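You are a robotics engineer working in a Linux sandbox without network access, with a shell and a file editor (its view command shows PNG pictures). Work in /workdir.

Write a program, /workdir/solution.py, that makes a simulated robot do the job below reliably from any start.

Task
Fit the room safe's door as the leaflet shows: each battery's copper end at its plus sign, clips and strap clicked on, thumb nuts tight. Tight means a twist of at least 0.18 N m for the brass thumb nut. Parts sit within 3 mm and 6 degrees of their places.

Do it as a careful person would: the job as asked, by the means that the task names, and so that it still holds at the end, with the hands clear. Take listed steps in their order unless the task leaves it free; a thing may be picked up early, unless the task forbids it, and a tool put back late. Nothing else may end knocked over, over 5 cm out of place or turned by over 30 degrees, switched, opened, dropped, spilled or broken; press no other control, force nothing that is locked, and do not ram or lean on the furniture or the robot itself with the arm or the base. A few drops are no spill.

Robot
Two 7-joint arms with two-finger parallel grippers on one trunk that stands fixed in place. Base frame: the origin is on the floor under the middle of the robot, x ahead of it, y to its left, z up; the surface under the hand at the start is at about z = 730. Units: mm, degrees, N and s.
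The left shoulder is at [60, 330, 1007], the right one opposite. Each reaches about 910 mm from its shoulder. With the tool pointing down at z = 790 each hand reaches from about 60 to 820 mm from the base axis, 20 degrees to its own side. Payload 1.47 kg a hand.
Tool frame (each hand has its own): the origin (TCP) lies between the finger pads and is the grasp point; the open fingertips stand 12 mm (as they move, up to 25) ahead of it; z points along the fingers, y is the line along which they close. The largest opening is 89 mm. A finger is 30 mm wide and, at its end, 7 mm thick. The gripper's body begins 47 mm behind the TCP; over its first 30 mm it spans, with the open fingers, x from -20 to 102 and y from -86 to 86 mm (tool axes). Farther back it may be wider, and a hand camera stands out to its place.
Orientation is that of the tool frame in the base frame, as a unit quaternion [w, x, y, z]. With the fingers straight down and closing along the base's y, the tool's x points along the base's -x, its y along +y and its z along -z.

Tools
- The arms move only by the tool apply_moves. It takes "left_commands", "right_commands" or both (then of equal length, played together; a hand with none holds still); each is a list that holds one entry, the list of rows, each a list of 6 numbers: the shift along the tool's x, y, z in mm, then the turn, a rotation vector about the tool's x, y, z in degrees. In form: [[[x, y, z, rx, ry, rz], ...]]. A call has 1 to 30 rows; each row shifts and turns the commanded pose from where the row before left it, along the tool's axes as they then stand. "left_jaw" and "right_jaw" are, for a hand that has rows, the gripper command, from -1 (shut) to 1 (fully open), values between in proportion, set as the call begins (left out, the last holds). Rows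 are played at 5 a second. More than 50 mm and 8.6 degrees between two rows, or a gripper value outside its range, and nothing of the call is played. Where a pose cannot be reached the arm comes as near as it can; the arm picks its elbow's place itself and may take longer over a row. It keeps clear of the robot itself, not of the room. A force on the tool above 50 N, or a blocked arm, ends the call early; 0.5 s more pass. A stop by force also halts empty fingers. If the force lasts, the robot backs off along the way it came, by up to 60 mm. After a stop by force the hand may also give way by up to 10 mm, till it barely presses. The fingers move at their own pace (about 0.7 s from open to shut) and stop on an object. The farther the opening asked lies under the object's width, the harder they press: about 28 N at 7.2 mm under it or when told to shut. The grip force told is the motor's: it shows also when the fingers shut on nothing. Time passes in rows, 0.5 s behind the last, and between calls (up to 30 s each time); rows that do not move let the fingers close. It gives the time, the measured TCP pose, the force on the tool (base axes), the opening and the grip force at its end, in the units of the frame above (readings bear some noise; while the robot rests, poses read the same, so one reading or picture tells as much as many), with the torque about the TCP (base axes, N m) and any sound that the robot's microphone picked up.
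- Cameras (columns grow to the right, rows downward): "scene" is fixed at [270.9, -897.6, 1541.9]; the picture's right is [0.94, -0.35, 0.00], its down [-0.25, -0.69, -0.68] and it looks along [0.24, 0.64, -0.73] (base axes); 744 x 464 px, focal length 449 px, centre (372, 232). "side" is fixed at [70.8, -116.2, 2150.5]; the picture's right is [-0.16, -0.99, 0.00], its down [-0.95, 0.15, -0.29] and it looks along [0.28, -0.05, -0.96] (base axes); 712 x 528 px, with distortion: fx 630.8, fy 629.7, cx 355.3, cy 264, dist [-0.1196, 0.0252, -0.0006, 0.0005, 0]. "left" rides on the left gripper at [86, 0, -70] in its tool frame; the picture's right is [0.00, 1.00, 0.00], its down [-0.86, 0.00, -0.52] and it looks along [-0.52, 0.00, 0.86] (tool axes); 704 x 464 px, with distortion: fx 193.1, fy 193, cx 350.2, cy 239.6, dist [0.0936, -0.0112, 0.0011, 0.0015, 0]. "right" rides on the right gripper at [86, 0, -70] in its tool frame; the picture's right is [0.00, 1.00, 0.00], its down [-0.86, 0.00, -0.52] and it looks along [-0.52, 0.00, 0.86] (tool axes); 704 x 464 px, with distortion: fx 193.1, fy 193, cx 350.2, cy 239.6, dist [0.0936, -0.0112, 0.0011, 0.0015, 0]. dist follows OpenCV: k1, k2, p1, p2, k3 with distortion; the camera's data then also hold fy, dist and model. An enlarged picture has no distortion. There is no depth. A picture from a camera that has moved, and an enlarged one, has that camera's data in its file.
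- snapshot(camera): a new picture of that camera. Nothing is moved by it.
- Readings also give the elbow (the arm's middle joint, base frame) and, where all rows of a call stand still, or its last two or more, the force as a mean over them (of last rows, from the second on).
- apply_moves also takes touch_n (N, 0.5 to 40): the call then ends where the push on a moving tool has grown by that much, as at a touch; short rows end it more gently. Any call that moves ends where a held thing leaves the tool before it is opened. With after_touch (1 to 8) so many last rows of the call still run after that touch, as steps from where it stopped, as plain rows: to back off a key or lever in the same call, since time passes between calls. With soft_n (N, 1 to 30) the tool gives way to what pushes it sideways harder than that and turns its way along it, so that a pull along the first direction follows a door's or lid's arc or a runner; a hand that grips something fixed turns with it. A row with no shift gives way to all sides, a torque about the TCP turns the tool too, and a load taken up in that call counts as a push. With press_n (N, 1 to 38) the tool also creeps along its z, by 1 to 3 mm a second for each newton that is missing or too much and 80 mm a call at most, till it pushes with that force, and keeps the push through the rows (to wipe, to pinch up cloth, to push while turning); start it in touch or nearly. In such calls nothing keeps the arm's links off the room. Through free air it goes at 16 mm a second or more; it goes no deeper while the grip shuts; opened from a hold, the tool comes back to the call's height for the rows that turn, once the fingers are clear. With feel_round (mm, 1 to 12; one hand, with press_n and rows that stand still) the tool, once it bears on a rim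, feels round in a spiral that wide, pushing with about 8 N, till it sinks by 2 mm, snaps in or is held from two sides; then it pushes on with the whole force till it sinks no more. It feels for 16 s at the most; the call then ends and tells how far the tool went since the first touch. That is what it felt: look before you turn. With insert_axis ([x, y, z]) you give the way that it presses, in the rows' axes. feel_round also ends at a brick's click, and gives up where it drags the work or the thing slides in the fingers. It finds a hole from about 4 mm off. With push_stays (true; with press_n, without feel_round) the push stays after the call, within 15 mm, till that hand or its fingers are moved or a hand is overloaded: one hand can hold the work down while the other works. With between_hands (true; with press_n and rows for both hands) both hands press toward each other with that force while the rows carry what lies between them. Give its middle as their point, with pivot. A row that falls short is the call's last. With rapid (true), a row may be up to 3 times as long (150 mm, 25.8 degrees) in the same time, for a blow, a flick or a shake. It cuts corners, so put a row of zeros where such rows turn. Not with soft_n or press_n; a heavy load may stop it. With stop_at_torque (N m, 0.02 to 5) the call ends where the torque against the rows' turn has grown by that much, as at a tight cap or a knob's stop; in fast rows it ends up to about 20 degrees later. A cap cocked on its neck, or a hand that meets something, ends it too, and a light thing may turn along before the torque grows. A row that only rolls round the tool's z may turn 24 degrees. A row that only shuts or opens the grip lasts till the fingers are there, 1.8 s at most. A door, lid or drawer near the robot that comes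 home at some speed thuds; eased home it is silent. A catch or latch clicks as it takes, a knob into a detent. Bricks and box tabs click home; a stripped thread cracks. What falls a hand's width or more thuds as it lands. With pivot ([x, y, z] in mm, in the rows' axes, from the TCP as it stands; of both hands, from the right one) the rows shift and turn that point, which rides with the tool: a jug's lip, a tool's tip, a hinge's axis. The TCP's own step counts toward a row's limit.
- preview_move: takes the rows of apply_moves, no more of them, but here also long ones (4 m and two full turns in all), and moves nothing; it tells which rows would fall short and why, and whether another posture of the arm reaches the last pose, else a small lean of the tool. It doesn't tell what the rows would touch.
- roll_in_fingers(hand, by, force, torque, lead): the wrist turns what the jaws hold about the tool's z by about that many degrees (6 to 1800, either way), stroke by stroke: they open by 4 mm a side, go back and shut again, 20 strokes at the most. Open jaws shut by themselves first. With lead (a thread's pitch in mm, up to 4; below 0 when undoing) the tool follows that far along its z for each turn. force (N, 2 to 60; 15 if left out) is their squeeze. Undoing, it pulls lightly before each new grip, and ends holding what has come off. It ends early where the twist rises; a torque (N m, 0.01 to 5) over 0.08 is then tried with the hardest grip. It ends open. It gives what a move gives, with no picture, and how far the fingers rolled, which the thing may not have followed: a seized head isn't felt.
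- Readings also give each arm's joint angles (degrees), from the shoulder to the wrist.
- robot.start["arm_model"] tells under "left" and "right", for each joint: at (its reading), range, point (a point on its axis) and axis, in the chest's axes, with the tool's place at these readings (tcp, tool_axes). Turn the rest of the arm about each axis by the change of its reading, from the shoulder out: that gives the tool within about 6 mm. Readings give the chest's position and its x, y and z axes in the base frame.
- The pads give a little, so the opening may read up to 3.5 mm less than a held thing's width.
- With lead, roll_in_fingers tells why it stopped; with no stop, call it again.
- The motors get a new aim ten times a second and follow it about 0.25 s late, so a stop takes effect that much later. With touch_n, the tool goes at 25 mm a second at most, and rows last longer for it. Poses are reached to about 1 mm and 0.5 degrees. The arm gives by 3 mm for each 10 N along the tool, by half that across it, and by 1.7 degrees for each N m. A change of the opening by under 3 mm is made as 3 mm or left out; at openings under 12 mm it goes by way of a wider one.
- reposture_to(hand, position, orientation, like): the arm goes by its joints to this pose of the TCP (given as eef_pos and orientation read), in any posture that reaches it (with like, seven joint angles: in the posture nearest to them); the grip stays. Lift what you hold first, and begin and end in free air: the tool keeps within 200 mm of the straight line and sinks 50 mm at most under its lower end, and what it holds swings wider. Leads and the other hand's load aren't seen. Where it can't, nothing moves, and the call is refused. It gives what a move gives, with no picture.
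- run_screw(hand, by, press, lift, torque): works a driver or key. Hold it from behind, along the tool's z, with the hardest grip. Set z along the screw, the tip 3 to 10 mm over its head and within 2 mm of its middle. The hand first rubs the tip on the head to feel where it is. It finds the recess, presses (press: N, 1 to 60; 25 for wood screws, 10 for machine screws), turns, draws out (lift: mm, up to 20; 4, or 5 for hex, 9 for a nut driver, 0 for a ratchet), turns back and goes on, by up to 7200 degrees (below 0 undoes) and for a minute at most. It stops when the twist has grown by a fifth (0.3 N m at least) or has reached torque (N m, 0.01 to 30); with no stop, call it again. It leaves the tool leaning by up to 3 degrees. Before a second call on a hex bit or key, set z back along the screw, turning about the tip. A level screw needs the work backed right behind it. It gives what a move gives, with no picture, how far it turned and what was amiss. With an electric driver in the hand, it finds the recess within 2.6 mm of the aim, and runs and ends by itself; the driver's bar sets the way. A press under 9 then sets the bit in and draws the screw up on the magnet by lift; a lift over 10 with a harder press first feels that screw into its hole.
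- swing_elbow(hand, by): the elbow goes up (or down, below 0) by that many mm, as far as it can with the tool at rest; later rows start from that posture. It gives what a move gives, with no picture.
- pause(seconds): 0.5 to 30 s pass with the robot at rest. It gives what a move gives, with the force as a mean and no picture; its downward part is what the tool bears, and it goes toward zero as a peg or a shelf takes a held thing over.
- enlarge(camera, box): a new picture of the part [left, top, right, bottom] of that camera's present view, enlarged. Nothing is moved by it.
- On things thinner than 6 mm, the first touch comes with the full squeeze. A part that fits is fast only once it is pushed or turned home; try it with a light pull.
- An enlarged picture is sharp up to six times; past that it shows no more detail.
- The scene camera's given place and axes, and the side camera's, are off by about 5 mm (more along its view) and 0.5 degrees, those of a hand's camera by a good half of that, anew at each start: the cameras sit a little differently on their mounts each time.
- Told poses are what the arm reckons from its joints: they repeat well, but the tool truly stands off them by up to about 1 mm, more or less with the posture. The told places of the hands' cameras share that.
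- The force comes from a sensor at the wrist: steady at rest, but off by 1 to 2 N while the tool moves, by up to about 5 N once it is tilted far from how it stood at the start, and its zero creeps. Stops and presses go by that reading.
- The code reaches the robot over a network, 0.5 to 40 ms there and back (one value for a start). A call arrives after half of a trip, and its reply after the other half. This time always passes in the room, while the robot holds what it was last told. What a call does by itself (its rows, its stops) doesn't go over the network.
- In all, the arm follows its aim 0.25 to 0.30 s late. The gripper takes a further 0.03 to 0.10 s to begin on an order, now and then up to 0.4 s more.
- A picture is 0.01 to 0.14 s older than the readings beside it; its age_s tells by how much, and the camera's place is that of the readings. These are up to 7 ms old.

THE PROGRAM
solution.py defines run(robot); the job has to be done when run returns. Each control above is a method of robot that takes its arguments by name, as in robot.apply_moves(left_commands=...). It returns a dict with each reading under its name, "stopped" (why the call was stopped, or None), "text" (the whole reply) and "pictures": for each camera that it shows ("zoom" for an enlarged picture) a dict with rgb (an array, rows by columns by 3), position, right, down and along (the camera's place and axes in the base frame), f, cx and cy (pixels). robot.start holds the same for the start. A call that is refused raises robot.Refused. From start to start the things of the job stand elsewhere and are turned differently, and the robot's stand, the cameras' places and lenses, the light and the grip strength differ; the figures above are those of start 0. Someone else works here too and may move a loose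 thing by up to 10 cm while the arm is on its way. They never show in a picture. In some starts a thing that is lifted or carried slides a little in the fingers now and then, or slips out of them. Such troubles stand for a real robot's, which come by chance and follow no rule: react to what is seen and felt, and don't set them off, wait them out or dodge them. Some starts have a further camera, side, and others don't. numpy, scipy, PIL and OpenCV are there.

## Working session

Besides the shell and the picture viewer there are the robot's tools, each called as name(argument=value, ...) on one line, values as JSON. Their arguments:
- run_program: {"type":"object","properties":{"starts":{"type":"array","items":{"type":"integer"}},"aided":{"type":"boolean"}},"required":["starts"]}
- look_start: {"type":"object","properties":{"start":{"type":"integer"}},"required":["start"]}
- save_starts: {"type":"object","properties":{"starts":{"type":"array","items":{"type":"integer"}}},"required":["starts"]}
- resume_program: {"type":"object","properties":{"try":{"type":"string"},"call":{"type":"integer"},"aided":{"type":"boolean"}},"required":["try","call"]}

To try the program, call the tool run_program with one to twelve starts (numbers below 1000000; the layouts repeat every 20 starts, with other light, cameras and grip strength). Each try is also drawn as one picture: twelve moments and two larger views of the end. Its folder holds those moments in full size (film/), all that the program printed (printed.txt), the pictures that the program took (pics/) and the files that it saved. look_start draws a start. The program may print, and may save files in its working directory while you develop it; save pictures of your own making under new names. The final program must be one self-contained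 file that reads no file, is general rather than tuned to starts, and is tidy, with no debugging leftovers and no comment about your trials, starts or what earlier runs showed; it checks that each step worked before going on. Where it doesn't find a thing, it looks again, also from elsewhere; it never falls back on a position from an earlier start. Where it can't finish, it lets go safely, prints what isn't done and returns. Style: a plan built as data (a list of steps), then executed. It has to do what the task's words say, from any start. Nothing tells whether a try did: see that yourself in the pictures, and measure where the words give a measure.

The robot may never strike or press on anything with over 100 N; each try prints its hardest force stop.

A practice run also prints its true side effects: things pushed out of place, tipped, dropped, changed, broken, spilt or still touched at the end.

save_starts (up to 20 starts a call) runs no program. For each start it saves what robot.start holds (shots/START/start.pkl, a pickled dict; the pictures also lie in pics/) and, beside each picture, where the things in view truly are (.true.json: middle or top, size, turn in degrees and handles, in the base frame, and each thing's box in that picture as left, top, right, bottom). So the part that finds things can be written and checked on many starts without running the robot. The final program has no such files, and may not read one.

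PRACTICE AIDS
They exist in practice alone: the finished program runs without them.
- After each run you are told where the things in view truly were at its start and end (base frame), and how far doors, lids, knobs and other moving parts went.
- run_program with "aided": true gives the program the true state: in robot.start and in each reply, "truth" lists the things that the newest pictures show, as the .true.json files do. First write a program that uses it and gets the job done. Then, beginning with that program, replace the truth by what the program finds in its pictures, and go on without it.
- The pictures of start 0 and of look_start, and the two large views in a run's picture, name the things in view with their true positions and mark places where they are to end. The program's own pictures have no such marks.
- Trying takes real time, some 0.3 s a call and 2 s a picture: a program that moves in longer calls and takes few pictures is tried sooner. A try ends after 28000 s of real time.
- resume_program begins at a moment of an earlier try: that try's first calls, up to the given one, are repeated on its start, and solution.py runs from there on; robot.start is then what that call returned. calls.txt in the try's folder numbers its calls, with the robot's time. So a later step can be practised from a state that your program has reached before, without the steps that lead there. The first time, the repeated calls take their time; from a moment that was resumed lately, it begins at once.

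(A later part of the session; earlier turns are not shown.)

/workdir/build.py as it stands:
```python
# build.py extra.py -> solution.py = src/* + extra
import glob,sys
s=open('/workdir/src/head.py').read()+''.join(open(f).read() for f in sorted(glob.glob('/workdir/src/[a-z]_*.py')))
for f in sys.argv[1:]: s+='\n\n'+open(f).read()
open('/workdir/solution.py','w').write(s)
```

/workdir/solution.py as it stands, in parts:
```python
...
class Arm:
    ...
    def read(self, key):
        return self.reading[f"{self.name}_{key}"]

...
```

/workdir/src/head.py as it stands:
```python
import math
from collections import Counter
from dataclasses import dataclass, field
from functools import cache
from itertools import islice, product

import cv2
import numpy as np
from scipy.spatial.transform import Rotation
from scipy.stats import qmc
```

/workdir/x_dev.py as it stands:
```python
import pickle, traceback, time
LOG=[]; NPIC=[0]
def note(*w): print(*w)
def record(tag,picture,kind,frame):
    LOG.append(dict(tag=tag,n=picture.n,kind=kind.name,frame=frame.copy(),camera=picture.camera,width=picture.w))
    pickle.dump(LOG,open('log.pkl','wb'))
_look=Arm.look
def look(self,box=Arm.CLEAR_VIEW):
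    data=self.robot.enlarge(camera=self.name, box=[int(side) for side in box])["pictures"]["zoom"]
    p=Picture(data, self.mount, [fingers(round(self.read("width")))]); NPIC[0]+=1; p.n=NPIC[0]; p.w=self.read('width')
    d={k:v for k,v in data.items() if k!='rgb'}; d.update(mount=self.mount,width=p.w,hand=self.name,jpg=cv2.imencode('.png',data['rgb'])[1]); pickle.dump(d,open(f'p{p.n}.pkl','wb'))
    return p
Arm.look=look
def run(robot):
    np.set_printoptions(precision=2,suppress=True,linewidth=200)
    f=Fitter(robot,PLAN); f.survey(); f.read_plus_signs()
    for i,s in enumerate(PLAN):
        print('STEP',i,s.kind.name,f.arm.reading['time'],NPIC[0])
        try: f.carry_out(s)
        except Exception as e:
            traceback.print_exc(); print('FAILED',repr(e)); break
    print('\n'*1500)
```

```bash
cd /workdir && cat src/d_vision.py src/e_arm.py
```

```text
# ---------------------------------------------------------------- seeing

SCATTER = qmc.Halton(6, scramble=False).random(700) * 2 - 1


def sample(image, pixels):
    """Bilinear samples of an image at an array of (column, row) places."""
    grid = np.asarray(pixels, np.float32).reshape(len(pixels), -1, 2)
    values = cv2.remap(image, grid, None, cv2.INTER_LINEAR, borderMode=cv2.BORDER_CONSTANT)
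    return values.reshape(np.shape(pixels)[:-1] + image.shape[2:])


def edge_tensor(rgb, blur):
    """Per pixel: the squared relative colour slope along x, across and along y."""
    smooth = cv2.GaussianBlur(rgb.astype(np.float32), (0, 0), blur)
    level = cv2.GaussianBlur(smooth, (0, 0), 3 * blur + 2) + 25
    dx, dy = (cv2.Scharr(smooth, -1, *d, scale=1 / 32) / level for d in ((1, 0), (0, 1)))
    return np.dstack([(dx * dx).mean(2), (dx * dy).mean(2), (dy * dy).mean(2)])


def slope_across(tensor, nx, ny):
    """The slope of edges whose normal is about (nx, ny); other edges count nothing."""
    across = tensor[..., 0] * nx * nx + 2 * tensor[..., 1] * nx * ny + tensor[..., 2] * ny * ny
    return np.sqrt(np.maximum(3 * across - 2 * (tensor[..., 0] + tensor[..., 2]), 0))


class Picture:
    """A picture without distortion, and the camera that took it."""

    def __init__(self, data, mount=np.eye(4), screens=()):
        self.rgb = data["rgb"]
        self.focal = data["f"]
        self.centre = np.array([data["cx"], data["cy"]]) - 0.5
        self.told = pose(data["position"])
        self.told[:3, :3] = Rotation.from_matrix(
            np.c_[data["right"], data["down"], data["along"]]).as_matrix()
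        self.camera = self.told @ mount
        self.tool = self.told @ inverse(CAMERA_IN_TOOL)
        self.screens = [(shape, self.tool) for shape in screens]
        self.tensor = edge_tensor(self.rgb, 0.9)
        slope = np.sqrt(self.tensor[::4, ::4, 0] + self.tensor[::4, ::4, 2])
        self.grain = float(np.percentile(slope, 45))

    def project(self, points):
        local = carry(inverse(self.camera), points)
        return local[..., :2] / np.maximum(local[..., 2:], 1.0) * self.focal + self.centre

    def pixel_at(self, points):
        """The size of a pixel at these points, in mm."""
        return float(np.mean((points - self.camera[:3, 3]) @ self.camera[:3, 2])) / self.focal

    def on_table(self, pixel):
        ray = self.camera[:3, :3] @ np.r_[(pixel - self.centre) / self.focal, 1]
        return self.camera[:3, 3] + ray * (self.camera[2, 3] - TABLE) / max(-ray[2], 0.1)

    def inside(self, pixels, border=3):
        limit = np.array(self.rgb.shape[1::-1]) - border
        return ((pixels > border) & (pixels < limit)).all(-1)

    def screened(self, points, others=()):
        """Which points are out of the picture, or behind the hand or other things."""
        hidden = ~self.inside(self.project(points))
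        for shape, frame in [*self.screens, *others]:
            back = inverse(frame)
            hidden[~hidden] = shape.hides(carry(back, points[~hidden]),
                                          carry(back, self.camera[:3, 3]), 0.7)
        return hidden

    def contour(self, shape, frame, others=()):
        """A shape's visible edge samples in the base frame: point, tangent, weight."""
        eye = carry(inverse(frame), self.camera[:3, 3])
        points, tangent, weight = shape.contour(eye)
        world = carry(frame, points)
        keep = ~self.screened(world, others)
        keep[keep] = ~shape.hides(points[keep] + unit(eye - points[keep]) * 1.5, eye, -0.1)
        return world[keep], tangent[keep] @ frame[:3, :3].T, weight[keep]

    def edges_near(self, points, tangent, reach):
        """Edges within reach mm to either side of contour samples.

        Gives each sample's sideways direction in space, the edges' offsets along it in mm and
        their strengths from 0 to 1.
        """
        sideways = unit(np.cross(tangent, points - self.camera[:3, 3]))
        pixels = self.project(points)
        along = unit(self.project(points + tangent * 0.1) - pixels)
        normal = along[:, ::-1] * [1, -1]
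        scale = ((self.project(points + sideways * 0.1) - pixels) * normal).sum(1) * 10
        half = int(np.clip(reach * np.median(np.abs(scale)), 4, 60))
        steps = np.arange(-half, half + 1.0)
        places = pixels[:, None] + steps[:, None] * normal[:, None]
        tensor = sum(sample(self.tensor, places + k * along[:, None]) for k in (-1.5, 0, 1.5)) / 3
        slope = slope_across(tensor, normal[:, :1], normal[:, 1:])
        left, middle, right = slope[:, :-2], slope[:, 1:-1], slope[:, 2:]
        peak = (middle > left) & (middle >= right)
        exact = steps[1:-1] + 0.5 * (right - left) / np.maximum(2 * middle - left - right, 1e-9)
        excess = np.maximum(middle - self.grain, 0) * peak
        strength = excess ** 2 / (excess ** 2 + (0.012 + self.grain) ** 2)
        best = np.argsort(-strength, axis=1)[:, :6]
        return (sideways, np.take_along_axis(exact, best, 1) / scale[:, None],
                np.take_along_axis(strength, best, 1))


def likeliest(offsets, strength, spread):
    """For each sample, the edge most likely to be its own: offset and trust."""
    trust = strength * np.exp(-0.5 * np.minimum((offsets / spread) ** 2, 50))
    best = trust.argmax(1)[:, None]
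    return np.take_along_axis(offsets, best, 1)[:, 0], np.take_along_axis(trust, best, 1)[:, 0]


def twist_rows(points, sideways, frame):
    """How a small shift (mm) and turn (degrees) in a frame's axes move points sideways."""
    moment = np.cross(points - frame[:3, 3], sideways) * math.pi / 180
    return np.hstack([sideways @ frame[:3, :3], moment @ frame[:3, :3]])


@dataclass(eq=False)
class Thing:
    """A thing of some kind at a pose, and how well the pictures showed it there (0 to 1)."""
    kind: Kind
    frame: np.ndarray
    score: float = 0.0

    @property
    def solid(self):
        return self.kind.shape, self.frame


class Evidence:
    """The edges that pictures show near a shape's contour, linear in a twist about a pivot."""

    def __init__(self, shape, frame, pivot, pictures, others, reach):
        rows, offsets, strengths, weights, pixels = [], [], [], [], []
        for picture in pictures:
            points, tangent, weight = picture.contour(shape, frame, others)
            if len(points) < 8:
                continue
            pixel = picture.pixel_at(points)
            sideways, offset, strength = picture.edges_near(points, tangent, reach + 3 * pixel)
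            rows.append(twist_rows(points, sideways, pivot))
            offsets.append(offset), strengths.append(strength), weights.append(weight)
            pixels.append(np.full(len(points), pixel))
        self.found = bool(rows)
        if rows:
            self.rows, self.offsets, self.strengths, self.pixel, weight = map(
                np.concatenate, (rows, offsets, strengths, pixels, weights))
            self.weight = weight / weight.sum()

    def scores(self, twists, spread, most=250):
        """For each twist, the share of the contour that then lies on edges."""
        some = slice(None, None, 1 + len(self.rows) // most)
        moved = (twists @ self.rows[some].T).astype(np.float32)
        width = np.maximum(self.pixel[some], spread).astype(np.float32)
        best = np.zeros_like(moved)
        for offset, strength in zip(self.offsets[some].T, self.strengths[some].T):
            np.maximum(best, strength * np.exp(-0.5 * ((offset - moved) / width) ** 2), out=best)
        return best @ self.weight[some] / self.weight[some].sum()

    def settle(self, twist, spreads, leeway, gone):
        """The best twist near this one. The prior draws the twist toward -gone."""
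        prior = 1 / np.maximum(leeway / 2, 1e-3) ** 2
        for spread in spreads:
            width = np.maximum(self.pixel, spread)[:, None]
            miss, trust = likeliest(self.offsets - (self.rows @ twist)[:, None], self.strengths, width)
            weight = trust * self.weight / (0.03 + 0.1 * width[:, 0]) ** 2
            normal = self.rows.T @ (self.rows * weight[:, None]) + np.diag(prior)
            twist = twist + np.linalg.solve(normal, self.rows.T @ (weight * miss) - prior * (gone + twist))
        return twist


def fit(shape, frame, pictures, leeway, others=(), pivot=None):
    """Move a pose till the shape's contour lies on the pictures' edges; returns it and a score.

    The leeway tells how far it may be off along and about the axes of the pivot (its own frame
    if there is none). Others are solids that may hide the shape.
    """
    pivot = frame if pivot is None else pivot
    leeway, held = np.array(leeway, float), inverse(pivot) @ frame
    size = np.linalg.norm(carry(held, shape.edges[:, :3]), axis=1).max()
    reach = math.hypot(leeway[:3].max(), math.radians(leeway[3:].max()) * size)
    evidence = Evidence(shape, frame, pivot, pictures, others, reach)
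    if not evidence.found:
        return frame, 0.0
    tries, spread = np.vstack([np.zeros(6), SCATTER * leeway]), reach / 8
    leaders = tries[np.argsort(-evidence.scores(tries, spread))[:8]]
    settled = np.array([evidence.settle(twist, spread * np.array([1, 0.7, 0.5, 0.3, 0.2, 0]), leeway, 0)
                        for twist in leaders])
    merit = evidence.scores(settled, 0.15) - 0.01 * ((settled / np.maximum(leeway, 1e-3)) ** 2).sum(1)
    gone = settled[merit.argmax()]
    for spread in (max(0.4, reach / 12), 0.25, 0.15):
        there = pivot @ pose(gone[:3], gone[3:])
        evidence = Evidence(shape, there @ held, there, pictures, others, 2 * spread)
        if not evidence.found:
            return frame, 0.0
        twist = evidence.settle(np.zeros(6), [spread] * 4, leeway, gone)
        gone = gone + twist
    return pivot @ pose(gone[:3], gone[3:]) @ held, float(evidence.scores(twist[None], 0.25, 9999)[0])


# Ranges of redness, blueness and lightness against the table, as logarithms of ratios.
PAINTS = {
    "ground": ((-0.04, 0.04), (-0.07, 0.03), (-0.5, 0.15)),
    "wood": ((0.1, 0.3), (-0.35, -0.1), (-0.6, 0.0)),
    "slate": ((-0.16, -0.03), (0.12, 0.35), (-1.3, -0.3)),
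    "steel": ((-0.1, 0.0), (0.05, 0.18), (-1.0, 0.7)),
    "white": ((-0.05, 0.02), (0.05, 0.16), (-0.1, 0.4)),
    "ivory": ((-0.03, 0.02), (0.02, 0.07), (0.05, 0.4)),
    "brass": ((0.0, 0.22), (-0.75, -0.25), (-0.8, 0.5)),
    "copper": ((0.2, 0.6), (-1.1, -0.25), (-1.4, 0.1)),
    "red": ((0.6, 1.2), (-0.25, 0.05), (-1.3, -0.3)),
    "blue": ((-0.8, -0.2), (0.35, 0.9), (-1.3, -0.2)),
    "teal": ((-1.4, -0.3), (0.03, 0.25), (-1.0, 0.0)),
    "green": ((-0.9, -0.15), (-0.3, 0.05), (-1.2, -0.1)),
    "black": ((-0.15, 0.05), (0.0, 0.3), (-2.5, -0.5)),
}


def tint(rgb):
    """Each pixel's redness, blueness and lightness against the table near it."""
    red, green, blue = cv2.split(np.log(cv2.GaussianBlur(rgb.astype(np.float32), (0, 0), 1) + 8))
    colour = np.dstack([red - green, blue - green, green])
    small = cv2.resize(colour, None, fx=1 / 8, fy=1 / 8, interpolation=cv2.INTER_AREA)
    # The table is the yellowest of the large surfaces.
    low, high = np.percentile(small[..., 1], (8, 22))
    table = np.median(small[(small[..., 1] >= low) & (small[..., 1] <= high)], axis=0)
    weight = np.exp(-(((small - table) / (0.05, 0.04, 0.45)) ** 2).sum(2))
    ground = table + (cv2.GaussianBlur((small - table) * weight[..., None], (0, 0), 4)
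                      / (cv2.GaussianBlur(weight, (0, 0), 4)[..., None] + 0.02))
    return colour - cv2.resize(ground, colour.shape[1::-1]).astype(np.float32)


def likeness(tints, paint):
    """How well tints go with a paint, from 0 to 1."""
    low, high = np.array(PAINTS[paint], np.float32).T
    beyond = np.maximum(np.maximum(low - tints, tints - high), 0) / (0.25 * (high - low) + 0.005)
    return np.exp(-0.5 * (beyond ** 2).sum(-1))


class Overhead:
    """A picture laid flat on level planes, to search it for things of known shape."""

    def __init__(self, picture, cell, others=()):
        self.picture, self.cell, self.others = picture, cell, others
        size = np.array(picture.rgb.shape[1::-1])
        corners = np.array([picture.on_table(pixel) for pixel in rectangle(size / 2, size)])
        low = np.maximum(corners.min(0), picture.camera[:3, 3] - 550)[:2]
        high = np.minimum(corners.max(0), picture.camera[:3, 3] + 550)[:2]
        self.grid = np.dstack(np.meshgrid(*(np.arange(a, b, cell) for a, b in zip(low, high))))
        blur = 0.4 * cell / picture.pixel_at(picture.on_table(size / 2))
        self.smooth = cv2.GaussianBlur(picture.rgb, (0, 0), max(blur, 0.5))
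        self.tint = tint(picture.rgb)
        self.border = 75
        self.plane, self.layer = cache(self.plane), cache(self.layer)

    def plane(self, level):
        """At one height: the edges, the tints and what is out of view."""
        points = np.dstack([self.grid, np.full(self.grid.shape[:2], TABLE + level)])
        pixels, coarse = self.picture.project(points), points[::3, ::3]
        hidden = self.picture.screened(coarse.reshape(-1, 3), self.others).reshape(coarse.shape[:2])
        hidden = cv2.dilate(cv2.resize(hidden.astype(np.uint8), points.shape[1::-1]), None) > 0
        return edge_tensor(sample(self.smooth, pixels), 0.5), sample(self.tint, pixels), hidden

    def layer(self, level, feature):
        """How well a paint, or an edge whose normal has some heading, shows at one height."""
        tensor, tints, hidden = self.plane(level)
        if feature in PAINTS:
            strength = likeness(tints, feature)
        else:
            slope = slope_across(tensor, *bearing(feature)[:2]) ** 2
            strength = slope / (slope + 0.03 ** 2)
        strength = (cv2.blur(strength, (3, 3)) + cv2.dilate(strength, None)) / 2
        strength[hidden] = 0.2
        return np.pad((strength * 250).astype(np.uint16), self.border, constant_values=50)

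    def mean(self, points, features):
        """The mean showing of features at points, with the points' origin in each cell."""
        rows, columns = self.grid.shape[:2]
        total = np.zeros((rows, columns), np.uint16)
        cells = np.round(points / self.cell / (1, 1, 2)).astype(int) + (self.border, self.border, 0)
        for (x, y, z), feature in zip(cells.tolist(), features):
            total += self.layer(z * 2 * self.cell, feature)[y:y + rows, x:x + columns]
        return total * np.float32(1 / 250 / len(points))

    def search(self, kind, rest, count, yaws=None):
        """The likeliest poses of a thing that lies on the table in some resting pose."""
        points, tangent = kind.rough.top_view(rest, 70)
        normals = np.degrees(np.arctan2(tangent[:, 1], tangent[:, 0])) + 90
        step = math.degrees(2 * self.cell / np.linalg.norm(points[:, :2], axis=1).max())
        best, best_yaw = np.zeros(self.grid.shape[:2], np.float32), np.zeros(self.grid.shape[:2])
        for yaw in np.arange(*(yaws or (0, kind.period if kind.period > 90 else step)), step):
            turned = flat(0, 0, 0, yaw)
            merit = self.mean(carry(turned, points), np.round((normals + yaw) / 22.5) % 8 * 22.5) ** 2
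            for paint, spots in kind.shape.paints:
                merit *= 0.2 + 0.8 * self.mean(carry(turned @ rest, spots), [paint] * len(spots))
            best_yaw[merit > best] = yaw
            np.maximum(best, merit, out=best)
        found = []
        for _ in range(count):
            _, merit, _, (x, y) = cv2.minMaxLoc(best)
            found.append(Thing(kind, flat(*self.grid[y, x], TABLE, best_yaw[y, x]) @ rest, merit))
            cv2.circle(best, (x, y), 4, 0, -1)
        return found

    def colours(self, thing):
        """How well a thing's paints show, and the table or the rack round it."""
        shape, frame = thing.solid
        eye, merit = carry(inverse(frame), self.picture.camera[:3, 3]), 1.0
        hull = carry(frame, shape.hull)
        outward = np.array([bearing(angle) for angle in range(0, 360, 15)])
        round_it = hull[(hull @ outward.T).argmax(0)] + outward * 12
        round_it[:, 2] = TABLE
        for paints, spots in [(("ground", "wood"), round_it)] + [((p,), carry(frame, s)) for p, s in shape.paints]:
            local = carry(inverse(frame), spots)
            shown = ~self.picture.screened(spots, self.others) & ~shape.hides(local + unit(eye - local) * 6, eye, 0)
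            if shown.any():
                tints = sample(self.tint, self.picture.project(spots[shown]))
                merit *= min(1.0, 0.2 + np.max([likeness(tints, p) for p in paints], axis=0).mean())
            else:
                merit *= 0.5
        return merit

    def recognise(self, kind, rest=np.eye(4), count=6, yaws=None):
        """Search for a kind of thing; gives what may be one, each fitted and scored."""
        found, picture = [], self.picture
        for thing in self.search(kind, rest, count, yaws):
            if thing.score < 0.1:
                break
            leeway = (2 * self.cell, 2 * self.cell, 1, 0.3, 0.3, 10 / self.cell if kind.period > 90 else 0)
            thing.frame, score = fit(kind.rough, thing.frame, [picture], leeway, self.others,
                                     thing.frame @ inverse(rest))
            shown = ~picture.screened(carry(thing.frame, kind.rough.edges[:, :3]), self.others)
            thing.score = score * self.colours(thing) * min(1.0, 0.3 + shown.mean())
            found.append(thing)
        return found


# ---------------------------------------------------------------- arms

class Trouble(Exception):
    """A step went otherwise than planned."""


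def lens_pose(eye, yaw, pitch):
    """The tool pose whose camera, at eye, has its clear view pitched so far from straight down."""
    tool = hand_pose((0, 0, 0), yaw, lean_toward(yaw, pitch + 12))
    return shifted(tool, np.array(eye) - carry(tool, CAMERA_IN_TOOL[:3, 3]))


class Arm:
    """One arm with its gripper and its camera."""

    CLEAR_VIEW = (174, 50, 526, 282)

    def __init__(self, robot, name):
        self.robot, self.name = robot, name
        self.reading = robot.start
        chest = pose(robot.start["chest position"])
        chest[:3, :3] = np.array(robot.start["chest axes"]).T
        self.chain = Chain(robot.start["arm_model"][name], chest)
        self.lens = robot.start["pictures"][name]
        self.mount = np.eye(4)
        self.aim = self.measured()
        outward = np.sign(self.chain.shoulder[1])
        self.berth = hand_pose(self.chain.shoulder + (300, 150 * outward, 70), 25 * outward)
        self.load, self.held = None, None
        self.heard = ""

    def read(self, key):
        return self.reading[f"{self.name}_{key}"]

    def measured(self):
        w, x, y, z = self.read("orientation")
        tool = pose(self.read("eef_pos"))
        tool[:3, :3] = Rotation.from_quat([x, y, z, w]).as_matrix()
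        return tool

    def wrist_turn(self, tool):
        """How far the camera side is turned from pointing away from the shoulder."""
        return wrap(yaw_and_lean(tool)[0] - self.chain.azimuth(tool))

    def reaches(self, *tools):
        return all(abs(self.wrist_turn(tool)) < 150 and self.chain.solve(tool) is not None
                   for tool in tools)

    def call(self, control, **arguments):
        """Use a control that moves the arm; returns why it stopped early, or None."""
        self.reading = getattr(self.robot, control)(**arguments)
        self.heard += self.reading["text"]
        if self.reading["stopped"]:
            self.aim = self.measured()
        return self.reading["stopped"]

    def between(self, start, goal, step=48.0):
        """Poses along a straight way, turning the way that the wrist's range allows."""
        (yaw, lean), last_lean = yaw_and_lean(start), yaw_and_lean(goal)[1]
        twist = (wrap(self.chain.azimuth(goal) - self.chain.azimuth(start))
                 + self.wrist_turn(goal) - self.wrist_turn(start))
        count = math.ceil(max(np.linalg.norm(goal[:3, 3] - start[:3, 3]) / step,
                              math.hypot(twist, np.linalg.norm(last_lean - lean)) / 8.2, 1))
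        return [hand_pose(start[:3, 3] * (1 - t) + goal[:3, 3] * t, yaw + twist * t,
                          lean * (1 - t) + last_lean * t) for t in np.arange(1, count + 1) / count]

    def move(self, *goals, step=48.0, width=None, **options):
        """Go through poses in straight lines; returns why the arm stopped short, or None."""
        rows = []
        for goal in goals:
            for there in self.between(self.aim, goal, step):
                change = inverse(self.aim) @ there
                rows.append([*change[:3, 3].tolist(), *turn_of(change).tolist()])
                self.aim = there
        if width is not None:
            options[f"{self.name}_jaw"] = float(np.clip(width / 44.5 - 1, -1, 1))
        for first in range(0, len(rows), 30):
            if self.call("apply_moves", **{f"{self.name}_commands": [rows[first:first + 30]]}, **options):
                return self.reading["stopped"]
        return None

    def go(self, *goals, **options):
        """Move through free air, and make sure of having got there."""
        stopped = self.move(*goals, **options)
        miss = inverse(self.aim) @ self.measured()
        if stopped or np.linalg.norm(miss[:3, 3]) > 5 or np.linalg.norm(turn_of(miss)) > 3:
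            self.aim = self.measured()
            raise Trouble(f"the {self.name} arm fell short ({stopped or 'out of reach'})")

    def set_width(self, width):
        self.move(self.aim, width=width)

    def reposture(self, goal):
        """Go to a pose in free air by the joints, with the elbow up."""
        x, y, z, w = Rotation.from_matrix(goal[:3, :3]).as_quat().tolist()
        self.aim = goal
        self.call("reposture_to", hand=self.name, position=goal[:3, 3].tolist(),
                  orientation=[w, x, y, z], like=self.chain.solve(goal).tolist())

    def look(self, box=CLEAR_VIEW):
        data = self.robot.enlarge(camera=self.name, box=[int(side) for side in box])
        return Picture(data["pictures"]["zoom"], self.mount, [fingers(round(self.read("width")))])

    def look_at(self, points, margin):
        """An enlarged picture of some points and of so many mm round them."""
        lens, local = self.lens, carry(inverse(self.measured() @ CAMERA_IN_TOOL @ self.mount), points)
        matrix = np.array([[lens["f"], 0, lens["cx"]], [0, lens["fy"], lens["cy"]], [0, 0, 1]])
        local[:, 2] = np.maximum(local[:, 2], np.linalg.norm(local[:, :2], axis=1) / 1.7)
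        pixels = cv2.projectPoints(local, np.zeros(3), np.zeros(3), matrix, np.array(lens["dist"]))[0][:, 0]
        pad, size = margin * lens["f"] / local[:, 2].mean(), np.array(lens["rgb"].shape[1::-1])
        low, high = pixels.min(0) - pad, pixels.max(0) + pad
        half = size * np.clip(((high - low) / size).max(), 1 / 5, 1) / 2
        middle = np.clip((low + high) / 2, half, size - half)
        return self.look([*(middle - half), *(middle + half)])

    def calibrate(self):
        """Learn how the camera sits on its mount, from where it sees its own fingers."""
        self.mount, offsets = np.eye(4), []
        for width, box in ((30, (280, 250, 420, 342)), (60, (255, 245, 445, 370))):
            self.set_width(width)
            picture = self.look(box)
            picture.screens = []
            frame, score = fit(finger_outline(self.read("width")), picture.tool, [picture],
                               (7, 7, 8, 0.3, 0.3, 0.3), pivot=picture.tool @ pose((0, 0, 15)))
            if score < 0.7:
                raise Trouble(f"the {self.name} camera doesn't show the fingers clearly")
            offset = inverse(frame) @ picture.tool
            offsets.append(np.r_[offset[:3, 3], turn_of(offset)])
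        mean = np.mean(offsets, axis=0)
        self.mount = inverse(CAMERA_IN_TOOL) @ pose(mean[:3], mean[3:]) @ CAMERA_IN_TOOL
```

```bash
cd /workdir && cat src/f_bench.py src/g_holds.py src/h_work.py dev.py
```

```text
# ---------------------------------------------------------------- the table

ON_TABLE = (5, 5, 0.6, 0.3, 0.3, 5)


def footprint(thing):
    return cv2.convexHull(carry(thing.frame, thing.kind.shape.hull)[:, :2].astype(np.float32))


def overlap(first, second):
    """Whether the core of either thing lies in the other's footprint."""
    def enters(thing, outline):
        rim = carry(thing.frame, thing.kind.shape.hull)[::5, :2]
        core = 0.6 * rim + 0.4 * rim.mean(0)
        return np.mean([cv2.pointPolygonTest(outline, p, False) > 0 for p in core.tolist()]) > 0.2

    return enters(first, footprint(second)) or enters(second, footprint(first))


class Bench:
    """What is known of the things on the table."""

    def __init__(self, wanted):
        self.wanted = wanted
        self.door = self.leaflet = self.rack = None
        self.loose, self.fitted = [], []
        self.ground = np.zeros((0, 1, 2), np.float32)

    def fixtures(self):
        return [thing for thing in (self.door, self.leaflet, self.rack) if thing]

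    def solids(self, but=None):
        return [thing.solid for thing in self.fixtures() + self.loose + self.fitted if thing is not but]

    def near(self, frame, radius, but=None):
        """The solids that may matter within a radius of a pose."""
        return [(shape, there) for shape, there in self.solids(but)
                if apart(frame, there) < radius + np.linalg.norm(shape.hull[:, :2], axis=1).max()]

    def lacking(self):
        have = Counter(thing.kind for thing in self.loose + self.fitted)
        return self.wanted - have

    def move_door(self, frame):
        change = frame @ inverse(self.door.frame)
        for thing in [self.door] + self.fitted:
            thing.frame = change @ thing.frame

    def find_fixtures(self, pictures):
        """Find the door and the leaflet, which faces the robot."""
        doors, leaflets = [], []
        for picture in pictures:
            overhead = Overhead(picture, 4)
            doors += overhead.recognise(DOOR, count=2)
            leaflets += overhead.recognise(LEAFLET, count=3, yaws=(-40, 40))
        door, leaflet = (max(found, key=lambda thing: thing.score, default=None) for found in (doors, leaflets))
        if door and door.score > 0.4:
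            if self.door:
                self.move_door(door.frame)
            self.door = self.door or door
        if leaflet and leaflet.score > 0.4:
            self.leaflet = leaflet

    def find_parts(self, pictures):
        """Add what the pictures show of the parts that are lacking, and of the rack."""
        lacking, found = self.lacking() + Counter({RACK: self.rack is None}), []
        screens = [thing.solid for thing in (self.door, self.leaflet) if thing]
        for picture in pictures:
            overhead = Overhead(picture, 2, screens)
            for kind in lacking:
                found += [(thing, picture) for thing in overhead.recognise(kind)]
        for thing, picture in sorted(found, key=lambda pair: (pair[0].kind is not RACK, -pair[0].score)):
            if thing.score < 0.4 or lacking[thing.kind] < 1:
                continue
            under = [other for other in self.fixtures() + self.loose if overlap(thing, other)]
            if under == [self.rack] and thing.kind is BATTERY:
                sight = picture.camera[:3, 3] - thing.frame[:3, 3]
                thing.frame = shifted(thing.frame, sight * (TABLE + 6 - thing.frame[2, 3]) / sight[2])
            elif under:
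                continue
            lacking[thing.kind] -= 1
            if thing.kind is RACK:
                self.rack = thing
            else:
                self.loose.append(thing)
            self.ground = cv2.convexHull(np.vstack([self.ground, footprint(thing)]))

    def free_spots(self, radius):
        """Places on the table, among the things seen there, with that much room round them."""
        outlines = [footprint(thing) for thing in self.fixtures() + self.loose]
        low, high = self.ground.min(0)[0], self.ground.max(0)[0]
        return [(x, y) for x in np.arange(low[0], high[0], 20.0) for y in np.arange(low[1], high[1], 20.0)
                if cv2.pointPolygonTest(self.ground, (x, y), True) > 0.2 * radius
                and all(cv2.pointPolygonTest(outline, (x, y), True) < -radius for outline in outlines)]


# ---------------------------------------------------------------- choosing holds and ways

CRUISE = 60.0  # The hand and its load travel this high over the table.
RELEASE = 4.5  # The fingers open by this much to let go.


@dataclass(eq=False)
class Hold:
    """A way to hold a part: the tool's pose in the part's frame, and the opening."""
    tool: np.ndarray
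    width: float
    cost: float


@cache
def holds(kind, lean=0):
    """All holds of a kind, with the tool leant by so much about the line on which it closes."""
    found = []
    for rank, grip in enumerate(kind.grips):
        yaws = range(0, 360, 30) if grip.across is None else (grip.across - 90, grip.across + 90)
        for (level, height), yaw in product(enumerate(grip.tips), yaws):
            tool = hand_pose((0, 0, 0), yaw, lean_toward(yaw, lean))
            touch = carry(tool, (-8 * np.sign(lean), 0, fingertip(grip.width)))
            goal = np.array([*grip.at, height + 5 * abs(math.sin(math.radians(lean)))])
            found.append(Hold(shifted(tool, goal - touch), grip.width, 6 * rank + 3 * level + abs(lean) / 2))
    return found


def alike(kind, frame):
    """The poses in which a thing looks as it does in this one."""
    period = kind.period or 30
    return [frame @ flat(0, 0, 0, turns * period) for turns in range(round(360 / period))]


def raised(frame, height):
    return shifted(frame, UP * height)


class Planner:
    """Chooses how to hold parts and which ways to go, clear of what is on the table."""

    def __init__(self, bench):
        self.bench = bench

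    def has_room(self, arm, tool, width, play, gap, but=None):
        """Whether an arm can bring its fingers to a pose, opened by play beyond a width."""
        return (abs(arm.wrist_turn(tool)) < 140
                and clearance([(fingers(width, play), tool)], self.bench.near(tool, 80, but)) > gap
                and self.clears_leaflet(tool, width + play, 6)
                and arm.reaches(tool, raised(tool, CRUISE)))

    def clears_leaflet(self, tool, width, gap, load=()):
        leaflet = [self.bench.leaflet.solid]
        return (clearance([(HAND_BODY, tool)], leaflet) > gap + 4
                and clearance([(fingers(round(width)), tool), *load], leaflet) > gap - 4)

    def play_to_take(self, arm, part, hold, frame=None):
        """How far beyond the part's width the fingers can open to take it; 0 if they can't."""
        tool = (part.frame if frame is None else frame) @ hold.tool
        for play, gap in ((14, 2.5), (9, 1.0), (5, 0.7)):
            if self.has_room(arm, tool, hold.width, play, gap, part):
                return play
        return 0

    def direct(self, arm, part, seat, frame=None):
        """The best hold that takes a part from where it lies to its seat: (hold, seat), or None."""
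        frame = part.frame if frame is None else frame
        options = []
        for hold, there in product(holds(part.kind), alike(part.kind, seat)):
            first, last = arm.wrist_turn(frame @ hold.tool), arm.wrist_turn(there @ hold.tool)
            inward = (there @ hold.tool)[:3, 0] @ unit(self.bench.door.frame[:3, 3] - there[:3, 3])
            options.append((hold.cost + (abs(first) + abs(last) + abs(last - first)) / 120 - inward, hold, there))
        play, best = cache(lambda hold: self.play_to_take(arm, part, hold, frame)), None
        for cost, hold, there in sorted(options, key=lambda option: option[0]):
            if best and cost > best[0]:
                break
            if play(hold) and self.has_room(arm, there @ hold.tool, hold.width, RELEASE, 0.3, part):
                cost += (14 - play(hold)) / 3
                best = best if best and best[0] < cost else (cost, hold, there)
        return best and best[1:]

    def ferry(self, arms, fitter, part, seat):
        """A way to bring a part where the fitting arm can take it: (arm, hold, pose), or None."""
        options = [(hold.cost + abs(arm.wrist_turn(part.frame @ hold.tool)) / 60 + 2 * (arm is not fitter), arm, hold)
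                   for arm in arms for lean in (0, 12, -12, 22, -22, 32, -32) for hold in holds(part.kind, lean)]
        takes = ((arm, hold) for _, arm, hold in sorted(options, key=lambda option: option[0])
                 if self.play_to_take(arm, part, hold))
        for arm, hold in islice(takes, 6):
            for frame in islice(self.places(arm, part, hold.tool, hold.width, fitter), 25):
                if self.direct(fitter, part, seat, frame):
                    return arm, hold, frame
        return None

    def places(self, arm, part, tool, width, fitter):
        """Free places for a held part, near ones first. The tool's pose is given in its frame."""
        size = np.linalg.norm(part.kind.shape.hull[:, :2], axis=1).max()
        options = []
        for (x, y), swing in product(self.bench.free_spots(min(size + 15, 35)), range(-135, 181, 45)):
            frame = flat(x, y, TABLE, heading(part.frame[:3, 0]) + swing)
            stretch = np.linalg.norm(frame[:2, 3] - fitter.chain.shoulder[:2])
            options.append((apart(frame, part.frame) + 3 * max(stretch - 600, 0) + abs(swing) / 2, frame))
        for _, frame in sorted(options, key=lambda option: option[0]):
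            if (clearance([(part.kind.shape, frame)], self.bench.near(frame, size + FAR, part)) > 14
                    and self.has_room(arm, frame @ tool, width, 14, 4, part)):
                yield frame

    def cruising(self, arm, tool):
        """A pose, raised if need be till the fingers and their load clear everything low."""
        points = [carry(tool, fingers(20).hull)]
        if arm.load:
            points.append(carry(tool @ arm.held, arm.load.kind.shape.hull))
        return raised(tool, max(0.0, TABLE + CRUISE - np.vstack(points)[:, 2].min()))

    def route(self, arm, goal):
        """Poses that lead to a goal: up, across (round the leaflet if need be) and down."""
        first, last = self.cruising(arm, arm.aim), self.cruising(arm, goal)
        away, width = -self.bench.leaflet.frame[:3, 0], arm.read("width")

        def is_free(tool, gap):
            load = [(arm.load.kind.shape, tool @ arm.held)] if arm.load else []
            return self.clears_leaflet(tool, width, gap, load) and arm.reaches(tool)

        for gap in (15, 5):
            for out, back in sorted(product((0, 70, 150, 260), repeat=2), key=sum):
                way = [first, shifted(first, away * out), shifted(last, away * back), last]
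                legs = [tool for a, b in zip(way, way[1:]) for tool in arm.between(a, b, 25)]
                if all(is_free(tool, gap) for tool in legs if min(apart(tool, first), apart(tool, last)) > 0.01
                       or not (np.allclose(tool, first) or np.allclose(tool, last))):
                    way = [arm.aim, *way, goal]
                    return [b for a, b in zip(way, way[1:]) if not np.allclose(a, b, atol=1e-3)] or [goal]
        raise Trouble("there is no free way")


# ---------------------------------------------------------------- the work

@dataclass(frozen=True)
class Step:
    """One part to fit."""
    kind: Kind
    seat: tuple  # x, y, z and yaw in the door's frame. With no yaw, the plus sign tells it.
    lead: float  # So far over its seat the part may first meet something.
    finish: str = "rest"
    drop: float = 0.0  # So far over its seat the fingers have to let go.


SURVEY = (("left", (570, 150), 19), ("left", (450, 150), 0), ("right", (570, -600), 19),
          ("right", (450, -600), 0), ("right", (450, -230), 0), ("right", (570, -230), 19))


def note(*words):
    pass


class Fitter:
    """Carries out the steps, with the right hand; the left one only brings parts into its reach."""

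    def __init__(self, robot, plan):
        self.arms = {name: Arm(robot, name) for name in ("left", "right")}
        self.arm = self.arms["right"]
        self.bench = Bench(Counter(step.kind for step in plan))
        self.planner = Planner(self.bench)
        self.plus = {}

    # Looking

    def survey(self):
        pictures, last = [], None
        for name, (x, y), pitch in SURVEY:
            arm, tool = self.arms[name], lens_pose((x, y, 1190), 0, pitch)
            if arm is not last:
                if last:
                    last.go(last.berth)
                arm.reposture(tool)
                arm.calibrate()
                arm.set_width(89)
            else:
                arm.go(tool)
            pictures.append(arm.look())
            last = arm
        self.bench.find_fixtures(pictures)
        self.bench.find_parts(pictures)
        note("survey", [(t.kind.name, t.frame[:2, 3].round(), round(t.score, 2)) for t in self.bench.fixtures() + self.bench.loose])

    def see_door(self, picture, leeway=(2, 2, 1.5, 0.3, 0.3, 0.6), load=()):
        """Fit the door to a near picture, most exactly where the camera looks."""
        bench = self.bench
        pivot = bench.door.frame.copy()
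        pivot[:3, 3] = picture.on_table(np.array(picture.rgb.shape[1::-1]) / 2)
        others = [thing.solid for thing in bench.fitted] + [bench.leaflet.solid, *load]
        frame, score = fit(DOOR.shape, bench.door.frame, [picture], leeway, others, pivot)
        note("  door", round(score, 2), (inverse(bench.door.frame) @ frame)[:3, 3].round(2), turn_of(inverse(bench.door.frame) @ frame).round(2), frame[2, 3].round(2))
        if score < 0.35:
            raise Trouble("the door isn't where it was")
        bench.move_door(frame)

    def read_plus_signs(self):
        """Look at the door from near, and see at which end of each slot the yellow plus is."""
        arm, bench = self.arm, self.bench
        target = bench.door.frame @ flat(-90, 0, 90)
        for yaw in sorted(range(0, 360, 30), key=lambda yaw: abs(arm.wrist_turn(hand_pose(target[:3, 3], yaw)))):
            tool = hand_pose(target[:3, 3] - bearing(yaw) * 60 + UP * 25, yaw)
            if self.planner.has_room(arm, tool, 20, 0, 5):
                break
        arm.go(*self.planner.route(arm, tool))
        picture = arm.look_at(carry(bench.door.frame, [(-145, -50, 5), (-145, 50, 5), (-30, 50, 5), (-30, -50, 5)]), 10)
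        self.see_door(picture, (6, 6, 2, 0.3, 0.3, 1.5))
        for y in (-33, -11, 11, 33):
            yellow = []
            for side in (1, -1):
                patch = [(-110 + side * x, y + dy, 7.4) for x in np.arange(13, 20, 0.4) for dy in np.arange(-2.6, 2.7, 0.4)]
                colours = np.log(sample(picture.rgb, picture.project(carry(bench.door.frame, patch))) + 8.0)
                yellow.append(np.percentile(colours[:, 0] - colours[:, 2], 90))
            note("  plus", y, np.round(yellow, 2))
            self.plus[y] = 0 if yellow[0] > yellow[1] else 180

    def see_part(self, arm, part):
        """Look at a part on the table from near, and note exactly where it lies."""
        picture = arm.look_at(carry(part.frame, part.kind.shape.hull[::5]), 22)
        others = self.bench.near(part.frame, 120, part)
        leeway = (6, 6, 0.8, 0.3, 0.3, min(7, part.kind.period / 2))
        start = part.frame
        if part.kind.rough is not part.kind.shape:
            part.frame, _ = fit(part.kind.rough, part.frame, [picture], (6, 6, 0.8, 0.3, 0.3, 0), others)
            leeway = (1, 1, 0.8, 0.3, 0.3, part.kind.period / 2)
        part.frame, part.score = fit(part.kind.shape, part.frame, [picture], leeway, others)
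        note("  see", part.kind.name, round(part.score, 2), (inverse(start) @ part.frame)[:3, 3].round(1), turn_of(inverse(start) @ part.frame).round(1))
        record("see", picture, part.kind, part.frame)
        if part.score < 0.4:
            raise Trouble(f"the {part.kind.name} isn't where it was")
        part.frame = flat(*part.frame[:3, 3], heading(part.frame[:3, 0]))

    def see_load(self, arm, picture):
        """Note how the part sits in the fingers now."""
        shape, frame = arm.load.kind.shape, picture.tool @ arm.held
        pads = picture.tool @ pose((0, 0, fingertip(arm.read("width")) - 4))
        steady = fit(shape, frame, [picture], (0.5, 0.5, 0.5, 0.5, 0.5, 0.7), pivot=pads)
        slid = fit(shape, frame, [picture], (7, 1, 7, 2, 14, 3), pivot=pads)
        frame, score = slid if slid[1] > steady[1] + 0.05 else steady
        change = inverse(picture.tool @ arm.held) @ frame
        note("  load", round(steady[1], 2), round(slid[1], 2), change[:3, 3].round(2), turn_of(change).round(2), arm.read("width"))
        record("load", picture, arm.load.kind, frame)
        if score < 0.35:
            raise Trouble(f"the {arm.load.kind.name} has slipped")
        arm.held = inverse(picture.tool) @ frame

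    # Handling

    def make_way(self, arm):
        """Park the other arm."""
        for other in self.arms.values():
            if other is not arm and not np.allclose(other.aim, other.berth, atol=5):
                high = self.planner.cruising(other, other.aim)
                high[2, 3] = max(high[2, 3], other.berth[2, 3] - 60)
                other.go(high, other.berth)

    def travel(self, arm, goal, **options):
        self.make_way(arm)
        if np.allclose(arm.aim, arm.berth, atol=5):
            high = goal.copy()
            high[2, 3] = arm.berth[2, 3] - 60
            if arm.reaches(high):
                arm.go(*self.planner.route(arm, high), **options)
        arm.go(*self.planner.route(arm, goal), **options)

    def take(self, arm, part, hold):
        play = self.planner.play_to_take(arm, part, hold)
        self.travel(arm, raised(part.frame @ hold.tool, CRUISE - 10), width=hold.width + play)
        self.see_part(arm, part)
        tool = part.frame @ hold.tool
        if arm.move(raised(tool, 28)) or arm.move(tool, step=5, touch_n=6):
            arm.move(raised(tool, CRUISE))
            raise Trouble(f"the fingers met something on their way to the {part.kind.name}")
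        arm.set_width(hold.width - 10)
        note("  grip", hold.width, play, arm.read("width"), arm.read("grip_force"), arm.read("contact_force"), arm.read("joint angles"))
        if not -4.5 < arm.read("width") - hold.width < 2:
            arm.set_width(hold.width + play)
            arm.move(raised(tool, CRUISE))
            raise Trouble(f"the fingers didn't close on the {part.kind.name}")
        picture = arm.look_at(carry(part.frame, part.kind.shape.hull[::5]), 8)
        pads = picture.tool @ pose((0, 0, fingertip(hold.width)))
        pads = flat(*pads[:3, 3], heading(picture.tool[:3, 1]) + 90)
        frame, score = fit(part.kind.shape, part.frame, [picture], (2, 3, 0.8, 0.5, 0.5, min(4, part.kind.period)), pivot=pads)
        arm.load, arm.held = part, inverse(picture.tool) @ frame
        change = inverse(hold.tool @ arm.held)
        note("  held", round(score, 2), "vs plan", (hold.tool @ arm.held)[:3, 3].round(2), turn_of(hold.tool @ arm.held).round(1), "moved", (inverse(pads) @ frame)[:3, 3].round(2) - (inverse(pads) @ part.frame)[:3, 3].round(2))
        record("held", picture, part.kind, frame)
        self.bench.loose.remove(part)

    def let_go(self, arm, play):
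        """Open the fingers and lift them clear; gives the part, as it was last held."""
        part, arm.load = arm.load, None
        part.frame = arm.measured() @ arm.held
        arm.set_width(arm.read("width") + 1.5 + play)
        arm.go(raised(arm.aim, CRUISE - 10), step=25)
        return part

    def set_down(self, arm, frame):
        tool = frame @ inverse(arm.held)
        self.travel(arm, raised(tool, 8))
        arm.move(raised(tool, -3), step=2, touch_n=3)
        part = self.let_go(arm, 10)
        part.frame = frame
        self.bench.loose.append(part)

    def seat_of(self, step, turned=np.eye(4)):
        x, y, z, yaw = step.seat
        return self.bench.door.frame @ flat(x, y, z, self.plus[y] if yaw is None else yaw)

    def line_up(self, seat, height):
        """Bring the load exactly over a seat, given in the door's frame, by pictures of both."""
        arm, bench = self.arm, self.bench
        for _ in range(5):
            goal = raised(bench.door.frame @ seat, height)
            hull = arm.load.kind.shape.hull[::5]
            picture = arm.look_at(carry(arm.measured() @ arm.held, hull), 25)
            self.see_load(arm, picture)
            self.see_door(picture, load=[(arm.load.kind.shape, picture.tool @ arm.held)])
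            record("door", picture, DOOR, bench.door.frame)
            goal, now = raised(bench.door.frame @ seat, height), picture.tool @ arm.held
            miss = np.linalg.norm((carry(goal, hull) - carry(now, hull))[:, :2], axis=1).max()
            note("  line", round(miss, 2), (inverse(goal) @ now)[:3, 3].round(2), turn_of(inverse(goal) @ now).round(2))
            arm.go(goal @ inverse(now) @ arm.aim) if miss > 0.3 else None
            if miss <= 0.3:
                return now[2, 3] - goal[2, 3] + height
        return height

    def insert(self, step, seat):
        arm, bench = self.arm, self.bench
        height = step.lead + 3
        self.travel(arm, raised(bench.door.frame @ seat, height) @ inverse(arm.held))
        height = self.line_up(seat, height)
        arm.heard = ""
        stopped = arm.move(raised(arm.aim, -height + step.drop - (0 if step.drop else 4)), step=2.5, touch_n=10)
        left = (inverse(bench.door.frame @ seat) @ arm.measured() @ arm.held)[:3, 3]
        note("  down", left.round(2), arm.read("contact_force"), stopped)
        if step.finish == "click":
            stopped = arm.move(raised(arm.aim, -14), step=2, touch_n=32)
            left = (inverse(bench.door.frame @ seat) @ arm.measured() @ arm.held)[:3, 3]
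            note("  push", left.round(2), arm.read("contact_force"), stopped, arm.heard)
        if step.finish == "screw":
            for _ in range(3):
                r = arm.call("roll_in_fingers", hand=arm.name, by=1800, force=15, torque=0.28, lead=1.0)
                note("  roll", arm.reading["text"])
                arm.aim = arm.measured()
                if "torque" in arm.reading["text"].split("time")[0]:
                    break
        part = self.let_go(arm, RELEASE - 1.5)
        picture = arm.look_at(carry(bench.door.frame @ seat, step.kind.shape.hull[::5]), 25)
        self.see_door(picture, load=[(step.kind.shape, bench.door.frame @ seat)])
        part.frame, score = fit(step.kind.shape, bench.door.frame @ seat, [picture], (2, 2, 4, 3, 3, min(4, step.kind.period)), bench.solids())
        change = inverse(bench.door.frame @ seat) @ part.frame
        note("  seated", round(score, 2), change[:3, 3].round(2), turn_of(change).round(1))
        record("seated", picture, part.kind, part.frame)
        bench.fitted.append(part)

    def carry_out(self, step):
        arm, bench = self.arm, self.bench
        seat = self.seat_of(step)
        parts = sorted((part for part in bench.loose if part.kind is step.kind), key=lambda part: apart(part.frame, seat))
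        part = parts[0]
        choice = self.planner.direct(arm, part, raised(seat, step.drop))
        if not choice:
            other, hold, frame = self.planner.ferry(self.arms.values(), arm, part, raised(seat, step.drop))
            note(" ferry", other.name, hold.width, hold.cost, frame[:2, 3])
            self.take(other, part, hold)
            self.set_down(other, frame)
            choice = self.planner.direct(arm, part, raised(seat, step.drop))
        hold, seat = choice
        seat = inverse(bench.door.frame) @ raised(seat, -step.drop)
        self.take(arm, part, hold)
        self.insert(step, seat)


PLAN = [
    Step(BAR, (113.5, 48, 9, 0), 18.5),
    Step(BAR, (113.5, -48, 9, 0), 18.5),
    Step(CLIP, (123, 48, 15.4, 0), 12, "click"),
    Step(CLIP, (123, -48, 15.4, 0), 12, "click"),
    Step(YOKE, (71.7, 0, 26.8, 0), 12.7),
    Step(BARREL, (-50, 70, 5, 0), 9),
    Step(MOTOR, (-8.8, 34, 5, 0), 5),
    Step(SMALL_GEAR, (20, -33, 7, 6), 18),
    Step(LARGE_GEAR, (20, 4, 7, 0), 18),
    Step(BOARD, (-34, -50, 11, 0), 7),
    *(Step(BATTERY, (-110, y, 7.4, None), 9.5, drop=4.2) for y in (33, 11, -11, -33)),
    Step(STRAP, (-110, 0, 10.8, 0), 11.5, "click", drop=2.6),
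    Step(BRIDGE, (20, 0, 27, 0), 13.5),
    Step(NUT, (20, 72, 31, 0), 9.5, "screw"),
    Step(NUT, (20, -72, 31, 0), 9.5, "screw"),
]
import glob,pickle,sys,os
_src=open('/workdir/src/head.py').read()+''.join(open(f).read() for f in sorted(glob.glob('/workdir/src/[a-z]_*.py')))
exec(compile(_src,'/workdir/solution.py','exec'))
np.set_printoptions(precision=2,suppress=True,linewidth=170)
def ld(f): return pickle.load(open(f if f.endswith('.pkl') else f+'.pkl','rb'))
def ortho(pic,frame,xr,yr,z,s=4,grid=10):
    xs=np.arange(xr[0],xr[1],1/s); ys=np.arange(yr[1],yr[0],-1/s)
    X,Y=np.meshgrid(xs,ys); P=carry(frame,np.dstack([X,Y,X*0+z]))
    im=sample(pic.rgb,pic.project(P))[:,:,::-1].copy()
    im=(255*(im/255.)**0.7).astype(np.uint8); o=im.copy()
    for x in range(-(-xr[0]//grid)*grid,xr[1],grid):
        u=int((x-xr[0])*s); cv2.line(o,(u,0),(u,im.shape[0]),(0,255,255) if x%50 else (0,0,255),1)
    for y in range(-(-yr[0]//grid)*grid,yr[1],grid):
        v=int((yr[1]-y)*s); cv2.line(o,(0,v),(im.shape[1],v),(0,255,255) if y%50 else (0,0,255),1)
    im=cv2.addWeighted(im,.75,o,.25,0)
    for x in range(-(-xr[0]//grid)*grid,xr[1],grid): cv2.putText(im,str(x),(int((x-xr[0])*s)-8,10),0,.33,(255,255,255),1)
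    for y in range(-(-yr[0]//grid)*grid,yr[1],grid): cv2.putText(im,str(y),(0,int((yr[1]-y)*s)+3),0,.33,(255,255,255),1)
    return im
def overlay(pic,items,k=1,gamma=.7,im=None):
    if im is None: im=cv2.resize((255*(pic.rgb[:,:,::-1]/255.)**gamma).astype(np.uint8),None,fx=k,fy=k,interpolation=cv2.INTER_CUBIC)
    for i,it in enumerate(items):
        P,T,W=pic.contour(it[0],it[1],it[2] if len(it)>2 else ())
        for u,v in (pic.project(P)+.5)*k-.5: cv2.circle(im,(int(u*16),int(v*16)),12,[(0,0,255),(255,0,255),(0,255,0),(255,255,0)][i%4],-1,cv2.LINE_AA,4)
    return im
def tile(ims,cols,out='/workdir/tmp/m.png',labels=None):
    H=max(i.shape[0] for i in ims); W=max(i.shape[1] for i in ims); rows=-(-len(ims)//cols)
    M=np.zeros((rows*H,cols*W,3),np.uint8)
    for k,im in enumerate(ims):
        M[k//cols*H:k//cols*H+im.shape[0],k%cols*W:k%cols*W+im.shape[1]]=im
        if labels: cv2.putText(M,str(labels[k]),(k%cols*W+3,k//cols*H+14),0,.45,(0,255,255),1)
    cv2.imwrite(out,M)
```

View /workdir/start0/pics/000_scene.png

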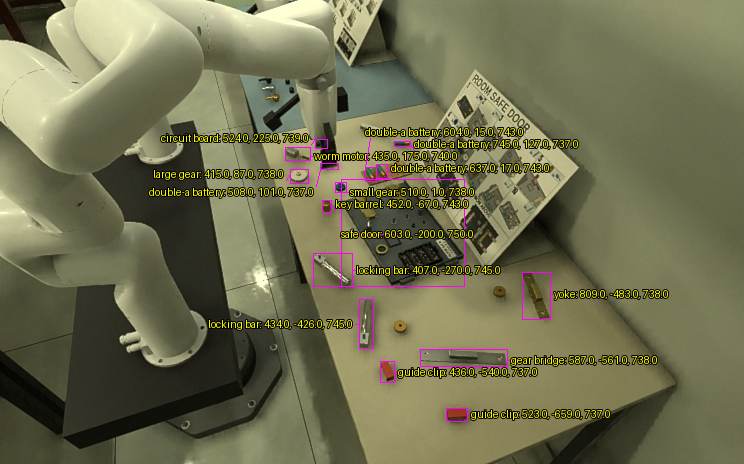

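```bash
cd /workdir && python build.py x_dev.py && python -c "import ast;ast.parse(open('solution.py').read())" && ls runs && ls runs/008_start5
```

```text
002_start0
003_start0
004_start0
005_start0
006_start0
007_start0
008_start0
008_start11
008_start13
008_start14
008_start15
008_start17
008_start5
008_start7
calls.txt
data.pkl
film
film.png
pics
printed.txt
solution.py
```

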